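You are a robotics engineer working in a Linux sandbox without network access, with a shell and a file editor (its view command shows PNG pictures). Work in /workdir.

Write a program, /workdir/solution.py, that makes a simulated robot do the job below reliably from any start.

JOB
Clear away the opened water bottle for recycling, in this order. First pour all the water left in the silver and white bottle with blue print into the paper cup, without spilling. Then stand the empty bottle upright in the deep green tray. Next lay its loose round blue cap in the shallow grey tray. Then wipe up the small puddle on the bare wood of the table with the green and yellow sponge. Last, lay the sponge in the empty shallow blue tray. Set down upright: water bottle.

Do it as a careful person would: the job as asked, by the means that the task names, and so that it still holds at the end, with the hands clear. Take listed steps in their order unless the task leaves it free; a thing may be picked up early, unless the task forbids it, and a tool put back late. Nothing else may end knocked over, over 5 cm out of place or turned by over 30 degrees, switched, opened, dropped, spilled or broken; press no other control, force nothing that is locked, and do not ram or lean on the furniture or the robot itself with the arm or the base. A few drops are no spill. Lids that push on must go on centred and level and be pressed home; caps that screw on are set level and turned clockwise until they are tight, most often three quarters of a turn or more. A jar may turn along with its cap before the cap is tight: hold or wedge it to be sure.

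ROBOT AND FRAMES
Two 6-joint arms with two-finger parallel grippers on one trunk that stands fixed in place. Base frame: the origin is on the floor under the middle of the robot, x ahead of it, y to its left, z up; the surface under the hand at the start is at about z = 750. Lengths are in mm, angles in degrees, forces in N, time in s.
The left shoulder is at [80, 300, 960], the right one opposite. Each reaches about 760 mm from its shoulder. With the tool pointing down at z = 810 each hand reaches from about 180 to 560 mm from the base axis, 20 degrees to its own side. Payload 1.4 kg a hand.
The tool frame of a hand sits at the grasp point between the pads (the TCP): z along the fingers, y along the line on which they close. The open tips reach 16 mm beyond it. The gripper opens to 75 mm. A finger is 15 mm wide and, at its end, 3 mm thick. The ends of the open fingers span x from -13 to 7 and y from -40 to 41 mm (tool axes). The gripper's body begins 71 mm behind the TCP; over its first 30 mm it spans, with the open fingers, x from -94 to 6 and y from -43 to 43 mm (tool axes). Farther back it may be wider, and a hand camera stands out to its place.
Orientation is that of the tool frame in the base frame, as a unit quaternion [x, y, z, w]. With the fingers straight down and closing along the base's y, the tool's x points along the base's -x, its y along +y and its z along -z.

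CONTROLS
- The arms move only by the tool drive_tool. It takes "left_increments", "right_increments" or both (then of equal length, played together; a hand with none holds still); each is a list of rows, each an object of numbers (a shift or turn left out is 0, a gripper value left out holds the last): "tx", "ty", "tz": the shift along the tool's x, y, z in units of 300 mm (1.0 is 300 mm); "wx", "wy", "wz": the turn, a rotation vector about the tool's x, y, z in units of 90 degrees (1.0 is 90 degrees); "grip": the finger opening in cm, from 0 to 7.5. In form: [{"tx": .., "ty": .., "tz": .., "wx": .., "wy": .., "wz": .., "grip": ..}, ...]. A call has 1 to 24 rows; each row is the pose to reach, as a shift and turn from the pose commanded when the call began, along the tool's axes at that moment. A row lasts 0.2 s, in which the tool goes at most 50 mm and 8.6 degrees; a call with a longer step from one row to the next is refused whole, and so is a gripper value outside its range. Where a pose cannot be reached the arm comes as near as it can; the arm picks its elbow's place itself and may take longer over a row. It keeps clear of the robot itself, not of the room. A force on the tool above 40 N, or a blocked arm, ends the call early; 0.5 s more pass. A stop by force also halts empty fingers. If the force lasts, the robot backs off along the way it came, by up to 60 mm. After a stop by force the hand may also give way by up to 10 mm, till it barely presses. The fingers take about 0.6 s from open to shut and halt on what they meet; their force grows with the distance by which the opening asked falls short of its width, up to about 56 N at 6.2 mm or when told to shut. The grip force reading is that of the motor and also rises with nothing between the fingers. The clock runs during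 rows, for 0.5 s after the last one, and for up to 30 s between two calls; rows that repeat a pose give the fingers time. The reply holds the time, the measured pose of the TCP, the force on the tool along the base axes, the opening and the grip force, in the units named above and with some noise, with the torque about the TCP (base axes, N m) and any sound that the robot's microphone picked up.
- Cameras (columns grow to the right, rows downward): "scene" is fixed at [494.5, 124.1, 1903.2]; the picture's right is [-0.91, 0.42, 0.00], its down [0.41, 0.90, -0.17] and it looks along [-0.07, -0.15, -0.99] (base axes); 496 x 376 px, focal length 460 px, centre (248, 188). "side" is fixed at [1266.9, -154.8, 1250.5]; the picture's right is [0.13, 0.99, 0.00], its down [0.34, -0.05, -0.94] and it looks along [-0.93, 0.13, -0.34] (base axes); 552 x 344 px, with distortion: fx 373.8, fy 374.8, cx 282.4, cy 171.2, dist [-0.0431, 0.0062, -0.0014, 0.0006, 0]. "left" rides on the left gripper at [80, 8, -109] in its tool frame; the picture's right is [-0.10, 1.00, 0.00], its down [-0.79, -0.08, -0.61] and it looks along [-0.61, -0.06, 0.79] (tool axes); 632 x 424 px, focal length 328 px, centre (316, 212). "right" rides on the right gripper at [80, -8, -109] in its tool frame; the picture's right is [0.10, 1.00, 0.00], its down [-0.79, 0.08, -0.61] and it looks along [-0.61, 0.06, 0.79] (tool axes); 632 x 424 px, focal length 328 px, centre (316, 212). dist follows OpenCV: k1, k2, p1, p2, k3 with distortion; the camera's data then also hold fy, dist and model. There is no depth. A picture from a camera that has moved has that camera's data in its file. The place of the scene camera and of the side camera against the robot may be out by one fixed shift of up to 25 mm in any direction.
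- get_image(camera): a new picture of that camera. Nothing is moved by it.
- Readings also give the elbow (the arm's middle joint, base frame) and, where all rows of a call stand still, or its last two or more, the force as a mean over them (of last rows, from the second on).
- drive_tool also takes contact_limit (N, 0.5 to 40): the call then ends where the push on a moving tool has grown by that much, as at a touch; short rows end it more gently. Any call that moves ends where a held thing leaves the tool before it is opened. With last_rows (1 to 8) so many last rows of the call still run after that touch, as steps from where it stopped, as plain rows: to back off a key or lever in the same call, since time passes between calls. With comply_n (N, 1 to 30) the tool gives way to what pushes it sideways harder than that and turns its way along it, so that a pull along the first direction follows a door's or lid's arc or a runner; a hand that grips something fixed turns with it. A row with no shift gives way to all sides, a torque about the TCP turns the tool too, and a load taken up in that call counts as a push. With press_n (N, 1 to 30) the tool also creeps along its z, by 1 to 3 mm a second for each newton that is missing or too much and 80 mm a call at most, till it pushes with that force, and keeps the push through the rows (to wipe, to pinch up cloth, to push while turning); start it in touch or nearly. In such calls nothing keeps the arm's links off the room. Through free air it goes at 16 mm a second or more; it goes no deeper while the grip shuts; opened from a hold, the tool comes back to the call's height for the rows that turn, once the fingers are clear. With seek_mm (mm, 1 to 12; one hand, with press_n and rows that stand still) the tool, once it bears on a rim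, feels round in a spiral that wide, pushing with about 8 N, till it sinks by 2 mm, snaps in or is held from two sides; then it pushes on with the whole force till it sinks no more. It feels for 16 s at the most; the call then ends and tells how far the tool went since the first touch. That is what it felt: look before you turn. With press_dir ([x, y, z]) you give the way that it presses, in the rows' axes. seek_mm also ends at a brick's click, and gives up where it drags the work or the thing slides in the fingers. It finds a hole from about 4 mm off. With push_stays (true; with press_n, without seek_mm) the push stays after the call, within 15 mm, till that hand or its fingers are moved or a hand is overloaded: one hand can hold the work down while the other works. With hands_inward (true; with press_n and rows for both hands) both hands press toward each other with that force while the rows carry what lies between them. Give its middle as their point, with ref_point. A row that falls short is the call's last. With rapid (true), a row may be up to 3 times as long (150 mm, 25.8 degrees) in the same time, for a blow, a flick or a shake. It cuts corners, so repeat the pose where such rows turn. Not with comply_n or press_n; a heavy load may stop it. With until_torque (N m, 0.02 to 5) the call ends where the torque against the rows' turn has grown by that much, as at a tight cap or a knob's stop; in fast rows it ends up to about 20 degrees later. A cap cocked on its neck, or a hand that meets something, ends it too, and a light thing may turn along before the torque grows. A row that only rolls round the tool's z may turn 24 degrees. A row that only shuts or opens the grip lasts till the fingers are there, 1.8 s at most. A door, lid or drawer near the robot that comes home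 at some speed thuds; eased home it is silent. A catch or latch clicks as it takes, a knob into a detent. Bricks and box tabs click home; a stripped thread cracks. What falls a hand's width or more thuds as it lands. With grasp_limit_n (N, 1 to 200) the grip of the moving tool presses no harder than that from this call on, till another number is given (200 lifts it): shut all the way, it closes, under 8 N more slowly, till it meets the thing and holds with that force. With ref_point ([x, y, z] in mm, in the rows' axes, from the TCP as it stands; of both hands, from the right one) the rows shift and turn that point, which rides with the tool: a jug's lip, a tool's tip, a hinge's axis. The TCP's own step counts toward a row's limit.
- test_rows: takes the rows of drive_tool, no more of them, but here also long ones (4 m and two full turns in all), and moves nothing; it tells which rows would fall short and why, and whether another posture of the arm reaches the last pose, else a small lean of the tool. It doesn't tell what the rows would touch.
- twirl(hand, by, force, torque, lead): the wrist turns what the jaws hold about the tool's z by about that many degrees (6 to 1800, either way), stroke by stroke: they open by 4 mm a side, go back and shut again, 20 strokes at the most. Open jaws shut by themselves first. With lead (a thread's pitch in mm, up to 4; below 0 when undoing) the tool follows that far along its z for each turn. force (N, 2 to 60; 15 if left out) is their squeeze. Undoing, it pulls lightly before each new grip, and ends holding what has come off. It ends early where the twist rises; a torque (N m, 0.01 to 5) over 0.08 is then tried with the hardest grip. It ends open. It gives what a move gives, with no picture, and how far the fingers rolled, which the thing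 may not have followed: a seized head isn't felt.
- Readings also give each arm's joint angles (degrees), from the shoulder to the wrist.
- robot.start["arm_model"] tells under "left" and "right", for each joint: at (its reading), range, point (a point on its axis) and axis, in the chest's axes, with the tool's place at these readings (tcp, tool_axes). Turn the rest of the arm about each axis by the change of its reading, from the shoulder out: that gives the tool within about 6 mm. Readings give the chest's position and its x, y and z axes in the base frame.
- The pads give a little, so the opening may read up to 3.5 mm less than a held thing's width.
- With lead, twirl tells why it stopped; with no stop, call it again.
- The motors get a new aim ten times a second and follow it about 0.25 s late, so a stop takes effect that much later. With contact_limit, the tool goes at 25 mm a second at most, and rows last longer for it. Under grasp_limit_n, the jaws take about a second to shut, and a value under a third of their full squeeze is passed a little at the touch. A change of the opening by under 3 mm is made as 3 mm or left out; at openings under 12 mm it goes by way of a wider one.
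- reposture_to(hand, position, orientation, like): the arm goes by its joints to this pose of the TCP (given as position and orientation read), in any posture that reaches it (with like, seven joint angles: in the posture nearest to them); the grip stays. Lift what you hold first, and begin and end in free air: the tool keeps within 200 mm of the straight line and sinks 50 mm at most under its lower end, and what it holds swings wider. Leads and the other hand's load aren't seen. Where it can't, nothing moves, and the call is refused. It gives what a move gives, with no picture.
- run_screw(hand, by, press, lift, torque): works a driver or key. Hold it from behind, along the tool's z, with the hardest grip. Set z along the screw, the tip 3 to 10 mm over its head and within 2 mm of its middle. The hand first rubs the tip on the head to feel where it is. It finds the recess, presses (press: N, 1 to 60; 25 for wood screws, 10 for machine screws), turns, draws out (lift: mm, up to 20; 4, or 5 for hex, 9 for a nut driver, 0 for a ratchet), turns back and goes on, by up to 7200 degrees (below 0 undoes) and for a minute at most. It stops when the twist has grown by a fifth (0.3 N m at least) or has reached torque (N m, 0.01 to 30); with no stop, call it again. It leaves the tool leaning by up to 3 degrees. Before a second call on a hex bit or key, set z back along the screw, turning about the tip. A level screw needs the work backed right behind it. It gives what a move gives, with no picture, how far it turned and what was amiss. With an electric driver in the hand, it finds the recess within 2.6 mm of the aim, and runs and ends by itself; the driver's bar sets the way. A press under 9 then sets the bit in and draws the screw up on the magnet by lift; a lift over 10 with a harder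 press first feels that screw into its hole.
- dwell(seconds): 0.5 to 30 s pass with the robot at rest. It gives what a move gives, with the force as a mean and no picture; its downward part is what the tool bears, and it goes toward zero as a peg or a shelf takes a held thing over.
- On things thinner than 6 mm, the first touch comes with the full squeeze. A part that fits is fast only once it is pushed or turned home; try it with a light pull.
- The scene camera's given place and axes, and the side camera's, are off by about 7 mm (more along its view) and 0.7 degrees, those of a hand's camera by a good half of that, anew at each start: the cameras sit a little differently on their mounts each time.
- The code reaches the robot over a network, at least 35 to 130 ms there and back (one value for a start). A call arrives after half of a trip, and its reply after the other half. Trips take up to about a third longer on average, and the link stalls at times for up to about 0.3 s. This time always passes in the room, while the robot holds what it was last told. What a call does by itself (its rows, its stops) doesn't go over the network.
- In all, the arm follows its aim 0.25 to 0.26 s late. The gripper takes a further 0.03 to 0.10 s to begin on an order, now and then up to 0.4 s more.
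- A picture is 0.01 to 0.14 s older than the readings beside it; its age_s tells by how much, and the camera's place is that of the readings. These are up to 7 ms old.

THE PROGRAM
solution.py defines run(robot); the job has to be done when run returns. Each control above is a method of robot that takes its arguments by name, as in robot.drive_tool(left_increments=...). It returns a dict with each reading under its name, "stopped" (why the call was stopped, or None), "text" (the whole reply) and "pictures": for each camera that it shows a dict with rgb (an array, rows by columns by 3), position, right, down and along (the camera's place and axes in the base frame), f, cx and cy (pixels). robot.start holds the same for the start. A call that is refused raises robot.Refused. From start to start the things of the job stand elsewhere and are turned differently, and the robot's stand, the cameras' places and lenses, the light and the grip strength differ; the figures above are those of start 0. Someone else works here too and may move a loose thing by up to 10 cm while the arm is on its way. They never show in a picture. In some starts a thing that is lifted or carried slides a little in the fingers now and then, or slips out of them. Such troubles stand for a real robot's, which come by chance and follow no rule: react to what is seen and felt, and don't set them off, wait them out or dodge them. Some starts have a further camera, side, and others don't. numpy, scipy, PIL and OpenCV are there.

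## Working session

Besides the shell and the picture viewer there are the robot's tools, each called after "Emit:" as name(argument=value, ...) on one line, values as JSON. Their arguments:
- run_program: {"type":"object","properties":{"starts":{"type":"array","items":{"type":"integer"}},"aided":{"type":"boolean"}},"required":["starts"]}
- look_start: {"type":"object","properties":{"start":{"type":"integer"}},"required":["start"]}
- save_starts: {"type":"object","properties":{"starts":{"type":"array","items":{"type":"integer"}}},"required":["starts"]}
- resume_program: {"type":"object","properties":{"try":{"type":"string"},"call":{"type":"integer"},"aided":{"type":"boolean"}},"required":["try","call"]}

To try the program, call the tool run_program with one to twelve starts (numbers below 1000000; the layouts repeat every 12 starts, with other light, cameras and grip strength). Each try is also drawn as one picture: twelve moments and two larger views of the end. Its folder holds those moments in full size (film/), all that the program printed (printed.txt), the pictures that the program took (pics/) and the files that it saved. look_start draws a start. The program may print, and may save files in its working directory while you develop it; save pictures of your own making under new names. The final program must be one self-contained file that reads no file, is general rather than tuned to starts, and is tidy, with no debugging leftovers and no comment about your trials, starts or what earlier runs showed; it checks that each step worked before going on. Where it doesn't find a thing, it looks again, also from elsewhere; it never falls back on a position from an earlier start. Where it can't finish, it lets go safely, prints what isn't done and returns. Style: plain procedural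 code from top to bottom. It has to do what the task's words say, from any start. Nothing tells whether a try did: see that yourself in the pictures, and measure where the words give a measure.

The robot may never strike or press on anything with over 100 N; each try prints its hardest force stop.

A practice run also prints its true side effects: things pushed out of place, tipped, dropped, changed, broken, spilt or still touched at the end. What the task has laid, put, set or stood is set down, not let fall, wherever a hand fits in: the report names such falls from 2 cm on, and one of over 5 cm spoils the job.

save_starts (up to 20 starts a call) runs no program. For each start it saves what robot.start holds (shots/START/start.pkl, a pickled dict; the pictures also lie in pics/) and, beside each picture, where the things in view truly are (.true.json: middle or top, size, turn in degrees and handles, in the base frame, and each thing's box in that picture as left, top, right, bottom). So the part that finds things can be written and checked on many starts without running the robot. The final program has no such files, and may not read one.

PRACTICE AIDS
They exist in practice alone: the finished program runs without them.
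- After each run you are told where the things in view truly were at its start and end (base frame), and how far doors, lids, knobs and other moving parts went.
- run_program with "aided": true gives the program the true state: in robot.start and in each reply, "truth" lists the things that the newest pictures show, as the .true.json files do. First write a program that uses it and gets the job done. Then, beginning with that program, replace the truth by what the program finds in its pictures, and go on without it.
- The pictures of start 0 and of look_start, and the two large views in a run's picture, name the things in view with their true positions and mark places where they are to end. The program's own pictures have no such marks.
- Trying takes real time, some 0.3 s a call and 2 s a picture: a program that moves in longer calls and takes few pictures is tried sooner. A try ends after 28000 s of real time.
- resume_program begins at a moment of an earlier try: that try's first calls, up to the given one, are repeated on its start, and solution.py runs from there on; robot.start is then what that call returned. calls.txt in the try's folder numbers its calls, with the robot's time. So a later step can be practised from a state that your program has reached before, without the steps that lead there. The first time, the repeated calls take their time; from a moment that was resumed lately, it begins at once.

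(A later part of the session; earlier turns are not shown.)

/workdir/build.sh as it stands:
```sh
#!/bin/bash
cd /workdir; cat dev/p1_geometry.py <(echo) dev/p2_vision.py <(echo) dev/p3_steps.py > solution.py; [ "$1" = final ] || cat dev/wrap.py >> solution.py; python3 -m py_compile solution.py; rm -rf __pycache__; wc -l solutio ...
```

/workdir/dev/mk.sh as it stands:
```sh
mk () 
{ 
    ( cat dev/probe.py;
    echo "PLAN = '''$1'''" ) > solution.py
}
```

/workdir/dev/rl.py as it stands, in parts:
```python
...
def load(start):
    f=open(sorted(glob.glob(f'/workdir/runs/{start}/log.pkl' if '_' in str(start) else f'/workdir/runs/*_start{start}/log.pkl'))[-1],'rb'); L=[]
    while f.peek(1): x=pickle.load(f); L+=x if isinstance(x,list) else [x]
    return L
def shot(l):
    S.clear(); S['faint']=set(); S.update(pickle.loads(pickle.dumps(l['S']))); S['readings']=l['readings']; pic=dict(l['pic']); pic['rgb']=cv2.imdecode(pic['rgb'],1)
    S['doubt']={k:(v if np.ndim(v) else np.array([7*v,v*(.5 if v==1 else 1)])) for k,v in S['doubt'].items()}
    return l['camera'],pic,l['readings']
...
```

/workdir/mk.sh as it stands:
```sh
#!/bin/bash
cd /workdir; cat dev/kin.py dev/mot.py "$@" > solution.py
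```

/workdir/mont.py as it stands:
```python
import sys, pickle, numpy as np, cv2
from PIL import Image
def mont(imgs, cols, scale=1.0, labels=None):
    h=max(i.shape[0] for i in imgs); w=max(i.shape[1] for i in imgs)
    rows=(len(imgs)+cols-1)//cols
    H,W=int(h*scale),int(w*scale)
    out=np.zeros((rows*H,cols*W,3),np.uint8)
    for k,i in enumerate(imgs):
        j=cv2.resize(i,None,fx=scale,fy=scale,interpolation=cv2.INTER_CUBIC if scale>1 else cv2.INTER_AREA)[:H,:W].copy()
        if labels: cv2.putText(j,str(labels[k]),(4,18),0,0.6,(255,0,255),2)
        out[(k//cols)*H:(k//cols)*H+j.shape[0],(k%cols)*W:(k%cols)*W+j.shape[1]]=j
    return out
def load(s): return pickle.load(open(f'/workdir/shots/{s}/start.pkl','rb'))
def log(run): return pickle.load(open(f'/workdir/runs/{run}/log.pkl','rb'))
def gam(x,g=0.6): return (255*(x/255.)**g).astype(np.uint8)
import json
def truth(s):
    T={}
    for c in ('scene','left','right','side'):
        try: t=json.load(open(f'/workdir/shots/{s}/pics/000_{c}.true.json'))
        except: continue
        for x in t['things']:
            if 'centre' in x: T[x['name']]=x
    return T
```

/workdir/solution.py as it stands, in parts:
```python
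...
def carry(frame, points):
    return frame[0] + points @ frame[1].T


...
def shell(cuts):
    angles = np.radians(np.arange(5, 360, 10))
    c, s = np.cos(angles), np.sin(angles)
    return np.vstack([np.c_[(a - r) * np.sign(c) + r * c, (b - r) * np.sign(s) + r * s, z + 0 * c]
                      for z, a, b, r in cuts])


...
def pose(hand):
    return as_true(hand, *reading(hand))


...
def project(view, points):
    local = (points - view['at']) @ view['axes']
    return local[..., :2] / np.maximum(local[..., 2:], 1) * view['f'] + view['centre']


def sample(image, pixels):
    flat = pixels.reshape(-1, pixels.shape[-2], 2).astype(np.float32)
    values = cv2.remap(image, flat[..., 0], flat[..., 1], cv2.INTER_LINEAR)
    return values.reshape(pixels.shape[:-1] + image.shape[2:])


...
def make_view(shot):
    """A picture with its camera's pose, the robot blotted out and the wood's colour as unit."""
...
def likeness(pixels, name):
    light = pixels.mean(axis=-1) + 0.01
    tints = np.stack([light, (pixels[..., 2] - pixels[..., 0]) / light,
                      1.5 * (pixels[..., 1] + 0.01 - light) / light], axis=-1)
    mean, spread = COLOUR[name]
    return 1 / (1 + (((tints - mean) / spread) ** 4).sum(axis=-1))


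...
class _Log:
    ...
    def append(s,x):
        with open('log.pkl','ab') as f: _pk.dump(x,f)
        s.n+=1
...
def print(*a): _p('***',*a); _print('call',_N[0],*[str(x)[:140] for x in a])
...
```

Emit:
run_program(starts=[900,901,902,903,904,905,906,907,908,909,910,911], aided=true)

```text
start 900: the program ran to its end; ended at 346 s after 367 calls; force stops 0; side effects: none; picture: runs/045_start900/film.png
truly, at the start (base frame, mm): water can middle [579.0, 146.0, 840.0], turned -147.0 degrees; paper cup middle [475.0, 46.0, 806.0], turned -175.0 degrees; green dice tray top [531.0, 292.0, 752.0], turned -11.0 degrees; water can cap middle [410.0, -100.0, 758.0], turned -90.0 degrees; grey plate tray top [599.0, -306.0, 752.0], turned -94.0 degrees; sponge middle [390.0, -242.0, 766.0]; blue card tray top [421.0, -358.0, 752.0], turned 177.0 degrees; blue card tray middle [421.0, -358.0, 755.0], turned 87.0 degrees; green dice tray middle [531.0, 292.0, 764.0], turned -101.0 degrees; grey plate tray middle [599.0, -306.0, 756.0], turned 176.0 degrees; round power plug middle [710.0, -235.0, 755.0], turned 90.0 degrees; laminated guide board middle [707.0, 330.0, 752.0], turned 180.0 degrees; touchscreen wallet side button middle [681.0, -107.0, 757.0], slid to -0.0 (shut 0.0, open 0.0); white charging plug middle [711.0, -435.0, 754.0], turned 90.0 degrees; black touchscreen wallet middle [716.0, -137.0, 756.0], turned -169.0 degrees; chip card reader middle [700.0, -516.0, 771.0], turned -180.0 degrees
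truly, at the end (base frame, mm): water can middle [579.0, 146.0, 840.0], turned -147.0 degrees; paper cup middle [475.0, 46.0, 806.0], turned -175.0 degrees; green dice tray top [531.0, 292.0, 752.0], turned -11.0 degrees; water can cap middle [410.0, -100.0, 758.0], turned -90.0 degrees; grey plate tray top [599.0, -306.0, 752.0], turned -94.0 degrees; sponge middle [447.0, -356.0, 768.0]; blue card tray top [449.0, -355.0, 752.0], turned 177.0 degrees; blue card tray middle [449.0, -355.0, 755.0], turned 87.0 degrees; grey plate tray middle [599.0, -306.0, 756.0], turned 176.0 degrees; white charging plug middle [711.0, -435.0, 754.0], turned 90.0 degrees; round power plug middle [710.0, -235.0, 755.0], turned 90.0 degrees; chip card reader middle [700.0, -516.0, 771.0], turned -180.0 degrees; rubber stamp middle [660.0, -630.0, 790.0], turned -90.0 degrees; black touchscreen wallet middle [716.0, -137.0, 756.0], turned -169.0 degrees; spray bottle middle [410.0, -775.0, 885.0], turned -90.0 degrees; orange opening pick middle [727.0, -104.0, 751.0], turned 176.0 degrees
truly, parts that move: touchscreen wallet side button slides from 0 (shut) to 0 (open) mm: -0 at the start, -0 to -0 on the way, -0 at the end; spray bottle trigger turns from 0 (shut) to 20 (open) degrees: -0 at the start, -0 to -0 on the way, -0 at the end
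new+0: [  1.1  -1.9 768. ]->[  1.1  -1.9 768. ] tray 0; new+0: [  0.  -1. 768.]->[  0.  -1. 768.] tray 0; new+0: [  1.  -1. 768.]->[  1.  -1. 768.] tray 0; new+0: [  5.    0.3 772. ]->[  3.    0.2 771. ] tray 5; new+0: [  1.1  -0.9 768. ]->[  1.1  -0.9 768. ] tray 0; new+0: [  0.9   1.1 768. ]->[  1.9   1.1 768. ] tray 0

start 901: the program ran to its end; ended at 424 s after 402 calls; force stops 0; side effects: none; picture: runs/045_start901/film.png
truly, at the start (base frame, mm): water can middle [443.0, 144.0, 840.0], turned 125.0 degrees; paper cup middle [579.0, 118.0, 806.0], turned -88.0 degrees; green dice tray top [485.0, 362.0, 752.0], turned -92.0 degrees; water can cap middle [410.0, 0.0, 758.0], turned -90.0 degrees; grey plate tray top [596.0, -233.0, 752.0], turned 97.0 degrees; sponge middle [393.0, -96.0, 766.0]; blue card tray top [464.0, -269.0, 752.0], turned -126.0 degrees; blue card tray middle [464.0, -269.0, 755.0], turned 144.0 degrees; green dice tray middle [485.0, 362.0, 764.0], turned 178.0 degrees; grey plate tray middle [596.0, -233.0, 756.0], turned 7.0 degrees; white charging plug middle [711.0, -335.0, 754.0], turned 90.0 degrees; chip card reader middle [700.0, -416.0, 771.0], turned -180.0 degrees; spray bottle trigger middle [410.0, -638.0, 975.0], turned to -0.0 degrees (shut 0.0, open 20.0); laminated guide board middle [707.0, 430.0, 752.0], turned 180.0 degrees; rubber stamp middle [660.0, -530.0, 790.0], turned -90.0 degrees; round power plug middle [710.0, -135.0, 755.0], turned 90.0 degrees
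truly, at the end (base frame, mm): water can middle [443.0, 144.0, 840.0], turned 125.0 degrees; paper cup middle [579.0, 118.0, 806.0], turned -88.0 degrees; green dice tray top [485.0, 362.0, 752.0], turned -92.0 degrees; water can cap middle [410.0, 0.0, 758.0], turned -90.0 degrees; grey plate tray top [596.0, -233.0, 752.0], turned 97.0 degrees; sponge middle [464.0, -256.0, 768.0]; blue card tray top [461.0, -256.0, 752.0], turned -125.0 degrees; blue card tray middle [461.0, -256.0, 755.0], turned 145.0 degrees; grey plate tray middle [596.0, -233.0, 756.0], turned 7.0 degrees; white charging plug middle [711.0, -335.0, 754.0], turned 90.0 degrees; chip card reader middle [700.0, -416.0, 771.0], turned -180.0 degrees; rubber stamp middle [660.0, -530.0, 790.0], turned -90.0 degrees; round power plug middle [710.0, -135.0, 755.0], turned 90.0 degrees; spray bottle trigger middle [410.0, -638.0, 975.0], turned to -0.0 degrees (shut 0.0, open 20.0); spray bottle middle [410.0, -675.0, 885.0], turned -90.0 degrees; black touchscreen wallet middle [716.0, -37.0, 756.0], turned -169.0 degrees
truly, parts that move: spray bottle trigger turns from 0 (shut) to 20 (open) degrees: -0 at the start, -0 to -0 on the way, -0 at the end
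new+0: [  0.4  -2.2 768. ]->[  1.  -3. 768.] tray 3; new+0: [ -2.    1.1 768. ]->[ -0.4   2.2 768. ] tray 10; new+0: [  3.8   1.6 772. ]->[  3.2   2.4 771. ] tray 13; new+0: [  4.4   0.7 772. ]->[  4.4   0.7 772. ] tray 0; new+0: [  2.2   0.3 768. ]->[  2.2   0.4 768. ] tray 5; new+0: [  1.   2. 768.]->[ -1.7   2.5 768. ] tray 13

start 902: the program ran to its end; ended at 548 s after 474 calls; force stops 0; side effects: sponge is still touched; sponge was laid on the spill, not wiped over it; picture: runs/045_start902/film.png
truly, at the start (base frame, mm): water can middle [547.0, 147.0, 840.0], turned 50.0 degrees; paper cup middle [507.0, -10.0, 806.0], turned 90.0 degrees; green dice tray top [447.0, 283.0, 752.0], turned 178.0 degrees; water can cap middle [360.0, -50.0, 758.0], turned -90.0 degrees; grey plate tray top [540.0, -250.0, 752.0], turned 0.0 degrees; sponge middle [374.0, -151.0, 766.0]; blue card tray top [379.0, -327.0, 752.0], turned -88.0 degrees; blue card tray middle [379.0, -327.0, 755.0], turned -178.0 degrees; green dice tray middle [447.0, 283.0, 764.0], turned 88.0 degrees; grey plate tray middle [540.0, -250.0, 756.0], turned -90.0 degrees; laminated guide board middle [657.0, 380.0, 752.0], turned 180.0 degrees; white charging plug middle [661.0, -385.0, 754.0], turned 90.0 degrees; round power plug middle [660.0, -185.0, 755.0], turned 90.0 degrees; chip card reader middle [650.0, -466.0, 771.0], turned -180.0 degrees; touchscreen wallet side button middle [631.0, -57.0, 757.0], slid to -0.0 (shut 0.0, open 0.0); rubber stamp middle [610.0, -580.0, 790.0], turned -90.0 degrees
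truly, at the end (base frame, mm): water can middle [547.0, 147.0, 840.0], turned 50.0 degrees; paper cup middle [507.0, -10.0, 806.0], turned 90.0 degrees; green dice tray top [447.0, 283.0, 752.0], turned 178.0 degrees; water can cap middle [360.0, -50.0, 758.0], turned -90.0 degrees; grey plate tray top [540.0, -250.0, 752.0], turned 0.0 degrees; sponge middle [375.0, -335.0, 805.0]; blue card tray top [373.0, -356.0, 752.0], turned -90.0 degrees; blue card tray middle [373.0, -356.0, 755.0], turned -180.0 degrees; grey plate tray middle [540.0, -250.0, 756.0], turned -90.0 degrees; white charging plug middle [661.0, -385.0, 754.0], turned 90.0 degrees; chip card reader middle [650.0, -466.0, 771.0], turned -180.0 degrees; round power plug middle [660.0, -185.0, 755.0], turned 90.0 degrees; rubber stamp middle [610.0, -580.0, 790.0], turned -90.0 degrees; black touchscreen wallet middle [666.0, -87.0, 756.0], turned -169.0 degrees; spray bottle middle [360.0, -725.0, 885.0], turned -90.0 degrees; white charging lead middle [772.0, -339.0, 753.0]
truly, parts that move: touchscreen wallet side button slides from 0 (shut) to 0 (open) mm: -0 at the start, -0 to -0 on the way, -0 at the end; spray bottle trigger turns from 0 (shut) to 20 (open) degrees: -0 at the start, -0 to -0 on the way, -0 at the end
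call 104 _one: the sponge has shifted too far in the fingers
call 280 _one: the sponge has shifted too far in the fingers
call 457 _one: the sponge has shifted too far in the fingers
call 473 _one: the sponge has shifted too far in the fingers
new+0: [  1.  -0. 768.]->[  1.  -0. 768.] tray 0; new+0: [ 82.5 127.2 766. ]->[ 82.5 127.2 766. ] tray 0; new+0: [  1.   1. 768.]->[  1.   1. 768.] tray 0; new+0: [  0.   0. 768.]->[  0.   0. 768.] tray 0; new+0: [ 90.4 125.9 766. ]->[ 90.4 125.9 766. ] tray 0; new+0: [ -2.   2. 768.]->[ -2.   2. 768.] tray 0; new+0: [ -2.  -1. 768.]->[ -2.  -1. 768.] tray 0

start 903: the program ran to its end; ended at 443 s after 427 calls; force stops 0; side effects: none; picture: runs/045_start903/film.png
truly, at the start (base frame, mm): water can middle [442.0, 3.0, 840.0], turned -13.0 degrees; paper cup middle [594.0, -19.0, 806.0], turned 27.0 degrees; green dice tray top [459.0, 250.0, 752.0], turned -83.0 degrees; water can cap middle [410.0, -100.0, 758.0], turned -90.0 degrees; grey plate tray top [590.0, -300.0, 752.0], turned 0.0 degrees; sponge middle [430.0, -201.0, 766.0]; blue card tray top [416.0, -355.0, 752.0], turned 10.0 degrees; blue card tray middle [416.0, -355.0, 755.0], turned -80.0 degrees; green dice tray middle [459.0, 250.0, 764.0], turned -173.0 degrees; grey plate tray middle [590.0, -300.0, 756.0], turned -90.0 degrees; laminated guide board middle [707.0, 330.0, 752.0], turned 180.0 degrees; round power plug middle [710.0, -235.0, 755.0], turned 90.0 degrees; white charging plug middle [711.0, -435.0, 754.0], turned 90.0 degrees; black touchscreen wallet middle [716.0, -137.0, 756.0], turned -169.0 degrees; chip card reader middle [700.0, -516.0, 771.0], turned -180.0 degrees; steel punching block middle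 [730.0, 520.0, 761.0], turned 180.0 degrees
truly, at the end (base frame, mm): water can middle [442.0, 3.0, 840.0], turned -13.0 degrees; paper cup middle [594.0, -19.0, 806.0], turned 27.0 degrees; green dice tray top [459.0, 250.0, 752.0], turned -83.0 degrees; water can cap middle [410.0, -100.0, 758.0], turned -90.0 degrees; grey plate tray top [590.0, -300.0, 752.0], turned 0.0 degrees; sponge middle [425.0, -354.0, 768.0]; blue card tray top [425.0, -354.0, 752.0], turned 10.0 degrees; blue card tray middle [425.0, -354.0, 755.0], turned -80.0 degrees; grey plate tray middle [590.0, -300.0, 756.0], turned -90.0 degrees; white charging plug middle [711.0, -435.0, 754.0], turned 90.0 degrees; chip card reader middle [700.0, -516.0, 771.0], turned -180.0 degrees; round power plug middle [710.0, -235.0, 755.0], turned 90.0 degrees; rubber stamp middle [660.0, -630.0, 790.0], turned -90.0 degrees; spray bottle middle [410.0, -775.0, 885.0], turned -90.0 degrees; black touchscreen wallet middle [716.0, -137.0, 756.0], turned -169.0 degrees
truly, parts that move: spray bottle trigger turns from 0 (shut) to 20 (open) degrees: -0 at the start, -0 to -0 on the way, -0 at the end
call 136 _one: the sponge is not in the blue tray
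new+0: [ -2.6   2.5 768. ]->[ -2.6   2.5 768. ] tray 0; new+0: [ -2.1  -0.6 768. ]->[  1.   -0.1 768. ] tray 33; new+0: [ -2.1  -0.7 768. ]->[ -2.1  -0.7 768. ] tray 0; new+0: [ -0.1  -1.  768. ]->[ -0.1  -1.  768. ] tray 0; new+0: [ -0.7   2.1 768. ]->[ -0.7   2.1 768. ] tray 0; new+0: [ -1.3  -1.8 768. ]->[ -1.1  -0.8 768. ] tray 1; new+0: [  0.   0. 768.]->[  0.   0. 768.] tray 0

start 904: the program ran to its end; ended at 415 s after 385 calls; force stops 0; side effects: sponge was laid on the spill, not wiped over it; picture: runs/045_start904/film.png
truly, at the start (base frame, mm): water can middle [513.0, 222.0, 840.0], turned -108.0 degrees; paper cup middle [526.0, 63.0, 806.0], turned 114.0 degrees; green dice tray top [453.0, 364.0, 752.0], turned 87.0 degrees; water can cap middle [410.0, 0.0, 758.0], turned -90.0 degrees; grey plate tray top [587.0, -300.0, 752.0], turned 3.0 degrees; sponge middle [407.0, -127.0, 766.0]; blue card tray top [443.0, -319.0, 752.0], turned -73.0 degrees; blue card tray middle [443.0, -319.0, 755.0], turned -163.0 degrees; green dice tray middle [453.0, 364.0, 764.0], turned -3.0 degrees; grey plate tray middle [587.0, -300.0, 756.0], turned -87.0 degrees; white charging plug middle [711.0, -335.0, 754.0], turned 90.0 degrees; chip card reader middle [700.0, -416.0, 771.0], turned -180.0 degrees; spray bottle trigger middle [410.0, -638.0, 975.0], turned to -0.0 degrees (shut 0.0, open 20.0); rubber stamp middle [660.0, -530.0, 790.0], turned -90.0 degrees; laminated guide board middle [707.0, 430.0, 752.0], turned 180.0 degrees; round power plug middle [710.0, -135.0, 755.0], turned 90.0 degrees
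truly, at the end (base frame, mm): water can middle [513.0, 222.0, 840.0], turned -108.0 degrees; paper cup middle [526.0, 63.0, 806.0], turned 114.0 degrees; green dice tray top [453.0, 364.0, 752.0], turned 87.0 degrees; water can cap middle [410.0, 0.0, 758.0], turned -90.0 degrees; grey plate tray top [587.0, -300.0, 752.0], turned 3.0 degrees; sponge middle [419.0, -345.0, 768.0]; blue card tray top [419.0, -347.0, 752.0], turned -79.0 degrees; blue card tray middle [419.0, -347.0, 755.0], turned -169.0 degrees; grey plate tray middle [587.0, -300.0, 756.0], turned -87.0 degrees; white charging plug middle [711.0, -335.0, 754.0], turned 90.0 degrees; chip card reader middle [700.0, -416.0, 771.0], turned -180.0 degrees; round power plug middle [710.0, -135.0, 755.0], turned 90.0 degrees; rubber stamp middle [660.0, -530.0, 790.0], turned -90.0 degrees; spray bottle trigger middle [410.0, -638.0, 975.0], turned to -0.0 degrees (shut 0.0, open 20.0); spray bottle middle [410.0, -675.0, 885.0], turned -90.0 degrees; black touchscreen wallet middle [716.0, -37.0, 756.0], turned -169.0 degrees
truly, parts that move: spray bottle trigger turns from 0 (shut) to 20 (open) degrees: -0 at the start, -0 to -0 on the way, -0 at the end
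new+0: [ -1.5  -1.6 768. ]->[ -1.5  -1.6 768. ] tray 0; new+0: [ -1.    0.3 768. ]->[ -1.9   0.5 768. ] tray 0; new+0: [ -3.9   1.  771. ]->[ -1.    3.5 768. ] tray 12; new+0: [ -5.7  -1.4 772. ]->[ -5.   -2.7 772. ] tray 1; new+0: [ -1.2  -0.7 768. ]->[ -1.2  -0.7 768. ] tray 0; new+0: [ -2.9   0.6 771. ]->[ -2.    0.4 768. ] tray 9

start 905: the program ran to its end; ended at 459 s after 419 calls; force stops 0; side effects: sponge was laid on the spill, not wiped over it; picture: runs/045_start905/film.png
truly, at the start (base frame, mm): water can middle [421.0, 177.0, 840.0], turned -29.0 degrees; paper cup middle [553.0, -1.0, 806.0], turned 1.0 degrees; green dice tray top [438.0, 396.0, 752.0], turned 45.0 degrees; water can cap middle [410.0, -50.0, 758.0], turned -90.0 degrees; grey plate tray top [600.0, -264.0, 752.0], turned 96.0 degrees; sponge middle [454.0, -245.0, 766.0]; blue card tray top [557.0, -401.0, 752.0], turned 88.0 degrees; green dice tray middle [438.0, 396.0, 764.0], turned -45.0 degrees; blue card tray middle [557.0, -401.0, 755.0], turned -2.0 degrees; grey plate tray middle [600.0, -264.0, 756.0], turned 6.0 degrees; laminated guide board middle [707.0, 380.0, 752.0], turned 180.0 degrees; white charging plug middle [711.0, -385.0, 754.0], turned 90.0 degrees; round power plug middle [710.0, -185.0, 755.0], turned 90.0 degrees; chip card reader middle [700.0, -466.0, 771.0], turned -180.0 degrees; spray bottle trigger middle [410.0, -688.0, 975.0], turned to -0.0 degrees (shut 0.0, open 20.0); rubber stamp middle [660.0, -580.0, 790.0], turned -90.0 degrees
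truly, at the end (base frame, mm): water can middle [421.0, 177.0, 840.0], turned -29.0 degrees; paper cup middle [553.0, -1.0, 806.0], turned 1.0 degrees; green dice tray top [438.0, 396.0, 752.0], turned 45.0 degrees; water can cap middle [410.0, -50.0, 758.0], turned -90.0 degrees; grey plate tray top [600.0, -264.0, 752.0], turned 96.0 degrees; sponge middle [523.0, -410.0, 768.0]; blue card tray top [520.0, -412.0, 752.0], turned 86.0 degrees; blue card tray middle [520.0, -412.0, 755.0], turned -4.0 degrees; grey plate tray middle [600.0, -264.0, 756.0], turned 6.0 degrees; white charging plug middle [711.0, -385.0, 754.0], turned 90.0 degrees; chip card reader middle [700.0, -466.0, 771.0], turned -180.0 degrees; round power plug middle [710.0, -185.0, 755.0], turned 90.0 degrees; rubber stamp middle [660.0, -580.0, 790.0], turned -90.0 degrees; white charging lead middle [822.0, -339.0, 753.0]; round power lead middle [822.0, -231.0, 753.0]; black touchscreen wallet middle [716.0, -87.0, 756.0], turned -169.0 degrees
truly, parts that move: spray bottle trigger turns from 0 (shut) to 20 (open) degrees: -0 at the start, -0 to -0 on the way, -0 at the end
call 151 _one: no room or reach to take the sponge
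no room
new+0: [ -0.   2. 768.]->[ -0.   2. 768.] tray 0; new+0: [  3.    0.1 768. ]->[  0.1  -1.  768. ] tray 21; new+0: [ -1.1   0.9 768. ]->[ -1.1   0.9 768. ] tray 0; new+0: [  1.    0.1 768. ]->[  1.    0.1 768. ] tray 0; new+0: [  1.1  -1.9 768. ]->[  1.1  -1.9 768. ] tray 0; new+0: [  2.1  -1.9 768. ]->[  2.2  -2.9 768. ] tray 3

start 906: the program ran to its end; ended at 451 s after 456 calls; force stops 0; side effects: sponge was laid on the spill, not wiped over it; picture: runs/045_start906/film.png
truly, at the start (base frame, mm): water can middle [449.0, 90.0, 840.0], turned 64.0 degrees; paper cup middle [599.0, 23.0, 806.0], turned -50.0 degrees; green dice tray top [456.0, 302.0, 752.0], turned -177.0 degrees; water can cap middle [410.0, -100.0, 758.0], turned -90.0 degrees; grey plate tray top [594.0, -363.0, 752.0], turned 100.0 degrees; sponge middle [445.0, -260.0, 766.0]; blue card tray top [446.0, -433.0, 752.0], turned -144.0 degrees; green dice tray middle [456.0, 302.0, 764.0], turned 93.0 degrees; blue card tray middle [446.0, -433.0, 755.0], turned 127.0 degrees; grey plate tray middle [594.0, -363.0, 756.0], turned 10.0 degrees; laminated guide board middle [707.0, 330.0, 752.0], turned 180.0 degrees; round power plug middle [710.0, -235.0, 755.0], turned 90.0 degrees; white charging plug middle [711.0, -435.0, 754.0], turned 90.0 degrees; black touchscreen wallet middle [716.0, -137.0, 756.0], turned -169.0 degrees; chip card reader middle [700.0, -516.0, 771.0], turned -180.0 degrees; steel punching block middle [730.0, 520.0, 761.0], turned 180.0 degrees
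truly, at the end (base frame, mm): water can middle [449.0, 90.0, 840.0], turned 64.0 degrees; paper cup middle [599.0, 23.0, 806.0], turned -50.0 degrees; green dice tray top [456.0, 302.0, 752.0], turned -177.0 degrees; water can cap middle [410.0, -100.0, 758.0], turned -90.0 degrees; grey plate tray top [594.0, -363.0, 752.0], turned 100.0 degrees; sponge middle [414.0, -433.0, 768.0]; blue card tray top [413.0, -434.0, 752.0], turned -147.0 degrees; blue card tray middle [413.0, -434.0, 755.0], turned 123.0 degrees; grey plate tray middle [594.0, -363.0, 756.0], turned 10.0 degrees; spray bottle trigger middle [410.0, -738.0, 975.0], turned to -0.0 degrees (shut 0.0, open 20.0); spray bottle middle [410.0, -775.0, 885.0], turned -90.0 degrees; rubber stamp middle [660.0, -630.0, 790.0], turned -90.0 degrees; chip card reader middle [700.0, -516.0, 771.0], turned -180.0 degrees; white charging plug middle [711.0, -435.0, 754.0], turned 90.0 degrees; green dice tray middle [456.0, 302.0, 764.0], turned 93.0 degrees; round power plug middle [710.0, -235.0, 755.0], turned 90.0 degrees
truly, parts that move: spray bottle trigger turns from 0 (shut) to 20 (open) degrees: -0 at the start, -0 to -0 on the way, -0 at the end
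call 269 _one: the sponge is not in the blue tray
new+0: [ -0.4  -2.2 768. ]->[ -0.4  -2.2 768. ] tray 0; new+0: [  0.2  -1.4 768. ]->[  0.2  -1.4 768. ] tray 0; new+0: [ -0.8   0.6 768. ]->[ -0.8   0.6 768. ] tray 0; new+0: [  3.4   1.1 771. ]->[  0.6   0.8 768. ] tray 34; new+0: [  5.4   2.3 772. ]->[  3.3   1.4 771. ] tray 28; new+0: [  3.   -0.8 771. ]->[  1.7  -1.1 768. ] tray 3; new+0: [ -1.4  -0.3 768. ]->[ -1.4  -0.3 768. ] tray 0

start 907: the program ran to its end; ended at 331 s after 334 calls; force stops 0; side effects: sponge was laid on the spill, not wiped over it; picture: runs/045_start907/film.png
truly, at the start (base frame, mm): water can middle [420.0, 127.0, 840.0], turned 170.0 degrees; paper cup middle [450.0, 21.0, 806.0], turned 162.0 degrees; green dice tray top [411.0, 397.0, 752.0], turned 131.0 degrees; water can cap middle [360.0, -50.0, 758.0], turned -90.0 degrees; grey plate tray top [540.0, -250.0, 752.0], turned 0.0 degrees; sponge middle [340.0, -156.0, 766.0]; blue card tray top [495.0, -380.0, 752.0], turned -178.0 degrees; green dice tray middle [411.0, 397.0, 764.0], turned 41.0 degrees; blue card tray middle [495.0, -380.0, 755.0], turned 92.0 degrees; grey plate tray middle [540.0, -250.0, 756.0], turned -90.0 degrees; laminated guide board middle [657.0, 380.0, 752.0], turned 180.0 degrees; white charging plug middle [661.0, -385.0, 754.0], turned 90.0 degrees; round power plug middle [660.0, -185.0, 755.0], turned 90.0 degrees; chip card reader middle [650.0, -466.0, 771.0], turned -180.0 degrees; touchscreen wallet side button middle [631.0, -57.0, 757.0], slid to -0.0 (shut 0.0, open 0.0); black touchscreen wallet middle [666.0, -87.0, 756.0], turned -169.0 degrees
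truly, at the end (base frame, mm): water can middle [420.0, 127.0, 840.0], turned 170.0 degrees; paper cup middle [450.0, 21.0, 806.0], turned 162.0 degrees; green dice tray top [411.0, 397.0, 752.0], turned 131.0 degrees; water can cap middle [360.0, -50.0, 758.0], turned -90.0 degrees; grey plate tray top [540.0, -250.0, 752.0], turned 0.0 degrees; sponge middle [527.0, -373.0, 768.0]; blue card tray top [527.0, -374.0, 752.0], turned -178.0 degrees; blue card tray middle [527.0, -374.0, 755.0], turned 92.0 degrees; grey plate tray middle [540.0, -250.0, 756.0], turned -90.0 degrees; white charging plug middle [661.0, -385.0, 754.0], turned 90.0 degrees; chip card reader middle [650.0, -466.0, 771.0], turned -180.0 degrees; rubber stamp middle [610.0, -580.0, 790.0], turned -90.0 degrees; round power plug middle [660.0, -185.0, 755.0], turned 90.0 degrees; white charging lead middle [772.0, -339.0, 753.0]; round power lead middle [772.0, -231.0, 753.0]; spray bottle trigger middle [360.0, -688.0, 975.0], turned to -0.0 degrees (shut 0.0, open 20.0)
truly, parts that move: touchscreen wallet side button slides from 0 (shut) to 0 (open) mm: -0 at the start, -0 to -0 on the way, -0 at the end; spray bottle trigger turns from 0 (shut) to 20 (open) degrees: -0 at the start, -0 to -0 on the way, -0 at the end
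call 279 _one: the blue tray is no longer in sight
call 294 _one: the blue tray is no longer in sight
new+0: [  1.  -0. 768.]->[  1.  -0. 768.] tray 0; new+0: [  1.  -1. 768.]->[  1.  -1. 768.] tray 0; new+0: [ -0.  -1. 768.]->[ -0.  -1. 768.] tray 0; new+0: [  1.   1. 768.]->[  1.   1. 768.] tray 0; new+0: [ -0.  -1. 768.]->[ -0.  -1. 768.] tray 0

start 908: the program ran to its end; ended at 414 s after 371 calls; force stops 0; side effects: sponge was laid on the spill, not wiped over it; picture: runs/045_start908/film.png
truly, at the start (base frame, mm): water can middle [482.0, 174.0, 840.0], turned 135.0 degrees; paper cup middle [545.0, 53.0, 806.0], turned 20.0 degrees; green dice tray top [534.0, 339.0, 752.0], turned -91.0 degrees; water can cap middle [410.0, 0.0, 758.0], turned -90.0 degrees; grey plate tray top [546.0, -197.0, 752.0], turned 11.0 degrees; sponge middle [384.0, -151.0, 766.0]; blue card tray top [448.0, -356.0, 752.0], turned -91.0 degrees; blue card tray middle [448.0, -356.0, 755.0], turned 179.0 degrees; green dice tray middle [534.0, 339.0, 764.0], turned 179.0 degrees; grey plate tray middle [546.0, -197.0, 756.0], turned -79.0 degrees; white charging plug middle [711.0, -335.0, 754.0], turned 90.0 degrees; chip card reader middle [700.0, -416.0, 771.0], turned -180.0 degrees; laminated guide board middle [707.0, 430.0, 752.0], turned 180.0 degrees; rubber stamp middle [660.0, -530.0, 790.0], turned -90.0 degrees; round power plug middle [710.0, -135.0, 755.0], turned 90.0 degrees; spray bottle middle [410.0, -675.0, 885.0], turned -90.0 degrees
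truly, at the end (base frame, mm): water can middle [482.0, 174.0, 840.0], turned 135.0 degrees; paper cup middle [545.0, 53.0, 806.0], turned 20.0 degrees; green dice tray top [534.0, 339.0, 752.0], turned -91.0 degrees; water can cap middle [410.0, 0.0, 758.0], turned -90.0 degrees; grey plate tray top [546.0, -197.0, 752.0], turned 11.0 degrees; sponge middle [419.0, -375.0, 771.0]; blue card tray top [420.0, -378.0, 752.0], turned -92.0 degrees; blue card tray middle [420.0, -378.0, 755.0], turned 178.0 degrees; grey plate tray middle [546.0, -197.0, 756.0], turned -79.0 degrees; white charging plug middle [711.0, -335.0, 754.0], turned 90.0 degrees; chip card reader middle [700.0, -416.0, 771.0], turned -180.0 degrees; rubber stamp middle [660.0, -530.0, 790.0], turned -90.0 degrees; round power plug middle [710.0, -135.0, 755.0], turned 90.0 degrees; spray bottle middle [410.0, -675.0, 885.0], turned -90.0 degrees; white charging lead middle [822.0, -289.0, 753.0]; black touchscreen wallet middle [716.0, -37.0, 756.0], turned -169.0 degrees
new+0: [ -1.   1. 768.]->[ -1.   1. 768.] tray 0; new+0: [ -3.   0. 771.]->[ -2.   0. 771.] tray 4; new+0: [ -0.  -2. 768.]->[ -0.  -2. 768.] tray 0; new+0: [ -5.   0. 771.]->[ -3.    0.1 771. ] tray 5; new+0: [ -1.  -2. 768.]->[ -1.  -2. 768.] tray 0; new+0: [ -4.   -1.1 772. ]->[ -3.   -1.1 771. ] tray 4

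start 909: the program ran to its end; ended at 392 s after 381 calls; force stops 0; side effects: sponge was laid on the spill, not wiped over it; picture: runs/045_start909/film.png
truly, at the start (base frame, mm): water can middle [530.0, 165.0, 840.0], turned 99.0 degrees; paper cup middle [489.0, 0.0, 806.0], turned -21.0 degrees; green dice tray top [465.0, 326.0, 752.0], turned 26.0 degrees; water can cap middle [360.0, -50.0, 758.0], turned -90.0 degrees; grey plate tray top [542.0, -282.0, 752.0], turned -91.0 degrees; sponge middle [382.0, -209.0, 766.0]; blue card tray top [400.0, -425.0, 752.0], turned 105.0 degrees; green dice tray middle [465.0, 326.0, 764.0], turned -64.0 degrees; blue card tray middle [400.0, -425.0, 755.0], turned 15.0 degrees; grey plate tray middle [542.0, -282.0, 756.0], turned 179.0 degrees; laminated guide board middle [657.0, 380.0, 752.0], turned 180.0 degrees; white charging plug middle [661.0, -385.0, 754.0], turned 90.0 degrees; round power plug middle [660.0, -185.0, 755.0], turned 90.0 degrees; chip card reader middle [650.0, -466.0, 771.0], turned -180.0 degrees; touchscreen wallet side button middle [631.0, -57.0, 757.0], slid to -0.0 (shut 0.0, open 0.0); black touchscreen wallet middle [666.0, -87.0, 756.0], turned -169.0 degrees
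truly, at the end (base frame, mm): water can middle [530.0, 165.0, 840.0], turned 99.0 degrees; paper cup middle [489.0, 0.0, 806.0], turned -21.0 degrees; green dice tray top [465.0, 326.0, 752.0], turned 26.0 degrees; water can cap middle [360.0, -50.0, 758.0], turned -90.0 degrees; grey plate tray top [542.0, -282.0, 752.0], turned -91.0 degrees; sponge middle [383.0, -429.0, 772.0]; blue card tray top [383.0, -433.0, 752.0], turned 105.0 degrees; blue card tray middle [383.0, -433.0, 755.0], turned 15.0 degrees; grey plate tray middle [542.0, -282.0, 756.0], turned 179.0 degrees; chip card reader middle [650.0, -466.0, 771.0], turned -180.0 degrees; white charging plug middle [661.0, -385.0, 754.0], turned 90.0 degrees; rubber stamp middle [610.0, -580.0, 790.0], turned -90.0 degrees; spray bottle trigger middle [360.0, -688.0, 975.0], turned to -0.0 degrees (shut 0.0, open 20.0); spray bottle middle [360.0, -725.0, 885.0], turned -90.0 degrees; round power plug middle [660.0, -185.0, 755.0], turned 90.0 degrees; white charging lead middle [772.0, -339.0, 753.0]
truly, parts that move: touchscreen wallet side button slides from 0 (shut) to 0 (open) mm: -0 at the start, -0 to -0 on the way, -0 at the end; spray bottle trigger turns from 0 (shut) to 20 (open) degrees: -0 at the start, -0 to -0 on the way, -0 at the end
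new+0: [  0.7  -1.2 768. ]->[  0.7  -1.2 768. ] tray 0; new+0: [  2.2   0.4 768. ]->[  2.2   0.4 768. ] tray 1; new+0: [ -0.7   1.2 768. ]->[ -0.7   1.2 768. ] tray 1; new+0: [  0.3   1.  768. ]->[  0.3   1.  768. ] tray 0; new+0: [ -1.4   2.4 768. ]->[ -1.4   2.4 768. ] tray 0; new+0: [  7.  -1. 772.]->[  3.9  -1.  772. ] tray 29

start 910: the program ran to its end; ended at 403 s after 395 calls; force stops 0; side effects: none; picture: runs/045_start910/film.png
truly, at the start (base frame, mm): water can middle [555.0, 178.0, 840.0], turned 90.0 degrees; paper cup middle [499.0, 67.0, 806.0], turned -18.0 degrees; green dice tray top [439.0, 357.0, 752.0], turned 99.0 degrees; water can cap middle [410.0, 0.0, 758.0], turned -90.0 degrees; grey plate tray top [590.0, -200.0, 752.0], turned 0.0 degrees; sponge middle [405.0, -127.0, 766.0]; blue card tray top [449.0, -270.0, 752.0], turned 68.0 degrees; blue card tray middle [449.0, -270.0, 755.0], turned -22.0 degrees; green dice tray middle [439.0, 357.0, 764.0], turned 9.0 degrees; grey plate tray middle [590.0, -200.0, 756.0], turned -90.0 degrees; white charging plug middle [711.0, -335.0, 754.0], turned 90.0 degrees; chip card reader middle [700.0, -416.0, 771.0], turned -180.0 degrees; spray bottle trigger middle [410.0, -638.0, 975.0], turned to -0.0 degrees (shut 0.0, open 20.0); laminated guide board middle [707.0, 430.0, 752.0], turned 180.0 degrees; rubber stamp middle [660.0, -530.0, 790.0], turned -90.0 degrees; round power plug middle [710.0, -135.0, 755.0], turned 90.0 degrees
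truly, at the end (base frame, mm): water can middle [555.0, 178.0, 840.0], turned 90.0 degrees; paper cup middle [499.0, 67.0, 806.0], turned -18.0 degrees; green dice tray top [439.0, 357.0, 752.0], turned 99.0 degrees; water can cap middle [410.0, 0.0, 758.0], turned -90.0 degrees; grey plate tray top [590.0, -200.0, 752.0], turned 0.0 degrees; sponge middle [449.0, -256.0, 768.0]; blue card tray top [448.0, -254.0, 752.0], turned 68.0 degrees; blue card tray middle [448.0, -254.0, 755.0], turned -22.0 degrees; grey plate tray middle [590.0, -200.0, 756.0], turned -90.0 degrees; white charging plug middle [711.0, -335.0, 754.0], turned 90.0 degrees; chip card reader middle [700.0, -416.0, 771.0], turned -180.0 degrees; rubber stamp middle [660.0, -530.0, 790.0], turned -90.0 degrees; round power plug middle [710.0, -135.0, 755.0], turned 90.0 degrees; spray bottle trigger middle [410.0, -638.0, 975.0], turned to -0.0 degrees (shut 0.0, open 20.0); spray bottle middle [410.0, -675.0, 885.0], turned -90.0 degrees; green dice tray middle [439.0, 357.0, 764.0], turned 9.0 degrees
truly, parts that move: spray bottle trigger turns from 0 (shut) to 20 (open) degrees: -0 at the start, -0 to -0 on the way, -0 at the end
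new+0: [ -0.9  -0.4 768. ]->[ -0.9  -0.4 768. ] tray 2; new+0: [ -0.6  -1.3 768. ]->[ -0.6  -1.3 768. ] tray 0; new+0: [ -0.4   0.9 768. ]->[ -1.3   0.6 768. ] tray 0; new+0: [ -3.2  -0.2 771. ]->[ -2.4  -2.1 771. ] tray 4; new+0: [ -0.5  -1.3 768. ]->[ -0.5  -1.3 768. ] tray 0; new+0: [ -2.4  -2.1 768. ]->[ -1.5  -1.7 768. ] tray 9

start 911: the program ran to its end; ended at 382 s after 369 calls; force stops 0; side effects: sponge was laid on the spill, not wiped over it; picture: runs/045_start911/film.png
truly, at the start (base frame, mm): water can middle [546.0, 230.0, 840.0], turned -78.0 degrees; paper cup middle [511.0, 108.0, 806.0], turned 11.0 degrees; green dice tray top [419.0, 439.0, 752.0], turned -137.0 degrees; water can cap middle [360.0, 0.0, 758.0], turned -90.0 degrees; grey plate tray top [548.0, -220.0, 752.0], turned 2.0 degrees; sponge middle [354.0, -125.0, 766.0]; blue card tray top [385.0, -329.0, 752.0], turned -169.0 degrees; blue card tray middle [385.0, -329.0, 755.0], turned 102.0 degrees; green dice tray middle [419.0, 439.0, 764.0], turned 133.0 degrees; grey plate tray middle [548.0, -220.0, 756.0], turned -88.0 degrees; white charging plug middle [661.0, -335.0, 754.0], turned 90.0 degrees; chip card reader middle [650.0, -416.0, 771.0], turned -180.0 degrees; laminated guide board middle [657.0, 430.0, 752.0], turned 180.0 degrees; rubber stamp middle [610.0, -530.0, 790.0], turned -90.0 degrees; round power plug middle [660.0, -135.0, 755.0], turned 90.0 degrees; spray bottle middle [360.0, -675.0, 885.0], turned -90.0 degrees
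truly, at the end (base frame, mm): water can middle [546.0, 230.0, 840.0], turned -78.0 degrees; paper cup middle [511.0, 108.0, 806.0], turned 11.0 degrees; green dice tray top [419.0, 439.0, 752.0], turned -137.0 degrees; water can cap middle [360.0, 0.0, 758.0], turned -90.0 degrees; grey plate tray top [548.0, -220.0, 752.0], turned 2.0 degrees; sponge middle [414.0, -317.0, 768.0]; blue card tray top [415.0, -318.0, 752.0], turned -165.0 degrees; blue card tray middle [415.0, -318.0, 755.0], turned 105.0 degrees; grey plate tray middle [548.0, -220.0, 756.0], turned -88.0 degrees; chip card reader middle [650.0, -416.0, 771.0], turned -180.0 degrees; white charging plug middle [661.0, -335.0, 754.0], turned 90.0 degrees; rubber stamp middle [610.0, -530.0, 790.0], turned -90.0 degrees; spray bottle middle [360.0, -675.0, 885.0], turned -90.0 degrees; green dice tray middle [419.0, 439.0, 764.0], turned 133.0 degrees; round power plug middle [660.0, -135.0, 755.0], turned 90.0 degrees; ink pad middle [613.0, -665.0, 759.0], turned -90.0 degrees
truly, parts that move: spray bottle trigger turns from 0 (shut) to 20 (open) degrees: -0 at the start, -0 to -0 on the way, -0 at the end
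new+0: [  2.2   0.6 768. ]->[  2.2   0.6 768. ] tray 0; new+0: [  2.2   0.6 768. ]->[  2.2   0.6 768. ] tray 0; new+0: [ -1.9   0.4 768. ]->[ -1.9   0.4 768. ] tray 0; new+0: [  2.9  -0.7 768. ]->[  2.9  -0.7 768. ] tray 0; new+0: [  0.5  -2.2 768. ]->[  0.5  -2.2 768. ] tray 0; new+0: [  0.7  -1.2 768. ]->[  0.7  -1.2 768. ] tray 0
```

```bash
cd /workdir && cp dev/p3_steps.v3 dev/p3_steps.py && ./build.sh final && md5sum solution.py && cat > dev/tsnag.py <<'EOF'
from rl import *
import json,os
def score(view,hand='right'):
    return likeness(sample(view['image'], project(view, carry(pose(hand), shell([(0, 6, 6, 6)])))), 'sponge').mean()
vals=[]
for f in sorted(glob.glob('runs/*/log.pkl')):
    d=f.split('/')[1]
    if not (14<=int(d[:3])<=29): continue
    try: L=load(d)
    except Exception: continue
    for i,l in enumerate(L):
        if l['who']=='lay_sponge/check_in' and l['camera']=='right' and 'check_in' not in L[i-1]['who']:
            try: vals.append((round(float(score(make_view(shot(l)))),3),d,i)); keep=l
            except Exception as e: pass
print(len(vals),sorted(vals)[-6:])
# the hanging sponge, seen with the same program state for the wood's colour
for p in ['runs/030_start1006/pics/348_right.png','runs/030_start1006/pics/407_right.png','runs/032_start1006/pics/373_right.png']+sorted(glob.glob('runs/033_start1006/pics/*right.png'))[-4:]+sorted(glob.glob('runs/043_start905/pics/*right.png'))[-1:]:
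    rgb=cv2.GaussianBlur(np.array(Image.open(p).convert('RGB')).astype(np.float32),(0,0),.7)
    first=np.array(Image.open('runs/030_start1006/pics/354_right.png').convert('RGB'))[20:120,450:600].reshape(-1,3) if '1006' in p else rgb[40:100,20:120].reshape(-1,3)
    im=rgb/np.median(first,axis=0)
    print(p,[round(float(likeness(im[r-10:r+10,306:326],'sponge').mean()),2) for r in (180,195,206,220)], (im[196:216,306:326].mean(axis=(0,1))*100))
EOF
./py dev/tsnag.py
```

```text
1457 solution.py
c2bba63769c7740e50eadf89cc59d7db  solution.py
54 [(0.047, '018_start503', 74), (0.047, '018_start504', 71), (0.047, '020_start611', 71), (0.047, '021_start102', 75), (0.048, '014_start311', 73), (0.049, '014_start300', 72)]
runs/030_start1006/pics/348_right.png [0.8, 0.78, 0.76, 0.67] [12.3 19.7 15. ]
runs/030_start1006/pics/407_right.png [0.01, 0.01, 0.01, 0.01] [109.6 109.7 113.1]
runs/032_start1006/pics/373_right.png [0.06, 0.01, 0.01, 0.01] [117.6 118.9 124.2]
runs/033_start1006/pics/365_right.png [0.7, 0.6, 0.5, 0.2] [21.7 30.6 26. ]
runs/033_start1006/pics/367_right.png [0.68, 0.59, 0.49, 0.17] [22.6 31.7 27. ]
runs/033_start1006/pics/369_right.png [0.69, 0.59, 0.49, 0.18] [22.2 31.2 26.6]
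runs/033_start1006/pics/371_right.png [0.7, 0.61, 0.51, 0.19] [20.8 29.4 24.9]
runs/043_start905/pics/338_right.png [0.34, 0.27, 0.14, 0.01] [70.7 79.6 75.7]
```

```bash
cd /workdir && . dev/mk.sh; mk "
for p in ((13,0,-19),(26,0,-38),(39,0,-54)): go(*p,3); show(p)
go(39,0,-54); show('down')
for a in (27,15,3,-9,-21): go(a,0,-54,2); show(a)
go(-21,0,-30,3); show('up'); go(-21,0,-4,3); show('up')
"
```

```text
(no output)
```

Emit:
resume_program(try="030_start1006", call=316, aided=true)

```text
start 1006: the program ran to its end; ended at 428 s after 23 calls; force stops 0; side effects: none; picture: runs/046_start1006/film.png
truly, at the start (base frame, mm): water can middle [555.0, 178.0, 840.0], turned 90.0 degrees; paper cup middle [499.0, 67.0, 806.0], turned -18.0 degrees; green dice tray top [439.0, 357.0, 752.0], turned 99.0 degrees; water can cap middle [410.0, 0.0, 758.0], turned -90.0 degrees; grey plate tray top [590.0, -200.0, 752.0], turned 0.0 degrees; sponge middle [405.0, -127.0, 766.0]; blue card tray top [449.0, -270.0, 752.0], turned 68.0 degrees; blue card tray middle [449.0, -270.0, 755.0], turned -22.0 degrees; green dice tray middle [439.0, 357.0, 764.0], turned 9.0 degrees; grey plate tray middle [590.0, -200.0, 756.0], turned -90.0 degrees; white charging plug middle [711.0, -335.0, 754.0], turned 90.0 degrees; chip card reader middle [700.0, -416.0, 771.0], turned -180.0 degrees; spray bottle trigger middle [410.0, -638.0, 975.0], turned to -0.0 degrees (shut 0.0, open 20.0); laminated guide board middle [707.0, 430.0, 752.0], turned 180.0 degrees; rubber stamp middle [660.0, -530.0, 790.0], turned -90.0 degrees; round power plug middle [710.0, -135.0, 755.0], turned 90.0 degrees
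truly, at the end (base frame, mm): water can middle [437.0, 352.0, 842.0], turned 122.0 degrees; paper cup middle [499.0, 67.0, 806.0], turned -18.0 degrees; green dice tray top [439.0, 357.0, 752.0], turned 99.0 degrees; water can cap middle [592.0, -199.0, 760.0], turned -120.0 degrees; grey plate tray top [590.0, -200.0, 752.0], turned 0.0 degrees; sponge middle [447.0, -274.0, 772.0]; blue card tray top [449.0, -267.0, 752.0], turned 67.0 degrees; blue card tray middle [449.0, -267.0, 755.0], turned -23.0 degrees; grey plate tray middle [590.0, -200.0, 756.0], turned -90.0 degrees; white charging plug middle [711.0, -335.0, 754.0], turned 90.0 degrees; chip card reader middle [700.0, -416.0, 771.0], turned -180.0 degrees; rubber stamp middle [660.0, -530.0, 790.0], turned -90.0 degrees; spray bottle trigger middle [410.0, -638.0, 975.0], turned to -0.0 degrees (shut 0.0, open 20.0); round power plug middle [710.0, -135.0, 755.0], turned 90.0 degrees; spray bottle middle [410.0, -675.0, 885.0], turned -90.0 degrees; green dice tray middle [439.0, 357.0, 764.0], turned 9.0 degrees
truly, parts that move: spray bottle trigger turns from 0 (shut) to 20 (open) degrees: -0 at the start, -0 to -0 on the way, -0 at the end
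held hand [0, 0, 0] ('spon', [-31, -6, 809]) ('blue', [0, 0, 755])
(13, 0, -19) hand [13, -6, -8] ('spon', [-21, -13, 803]) ('blue', [0, 0, 755])
(26, 0, -38) hand [27, -1, -37] ('spon', [-14, -6, 781]) ('blue', [0, 0, 755])
(39, 0, -54) hand [39, 2, -55] ('spon', [-6, -3, 772]) ('blue', [0, 0, 755])
down hand [38, 1, -56] ('spon', [-6, -3, 772]) ('blue', [0, 0, 755])
27 hand [28, -2, -56] ('spon', [-6, -3, 772]) ('blue', [0, 0, 755])
15 hand [15, 1, -57] ('spon', [-7, -2, 772]) ('blue', [0, 1, 755])
3 hand [2, 0, -55] ('spon', [-7, -2, 772]) ('blue', [0, 1, 755])
-9 hand [-8, 0, -53] ('spon', [-7, -1, 772]) ('blue', [0, 1, 755])
-21 hand [-22, 0, -54] ('spon', [-7, -1, 772]) ('blue', [0, 1, 755])
up hand [-22, 4, -34] ('spon', [-8, 0, 772]) ('blue', [0, 1, 755])
up hand [-21, 0, -4] ('spon', [-8, 0, 772]) ('blue', [0, 1, 755])
```

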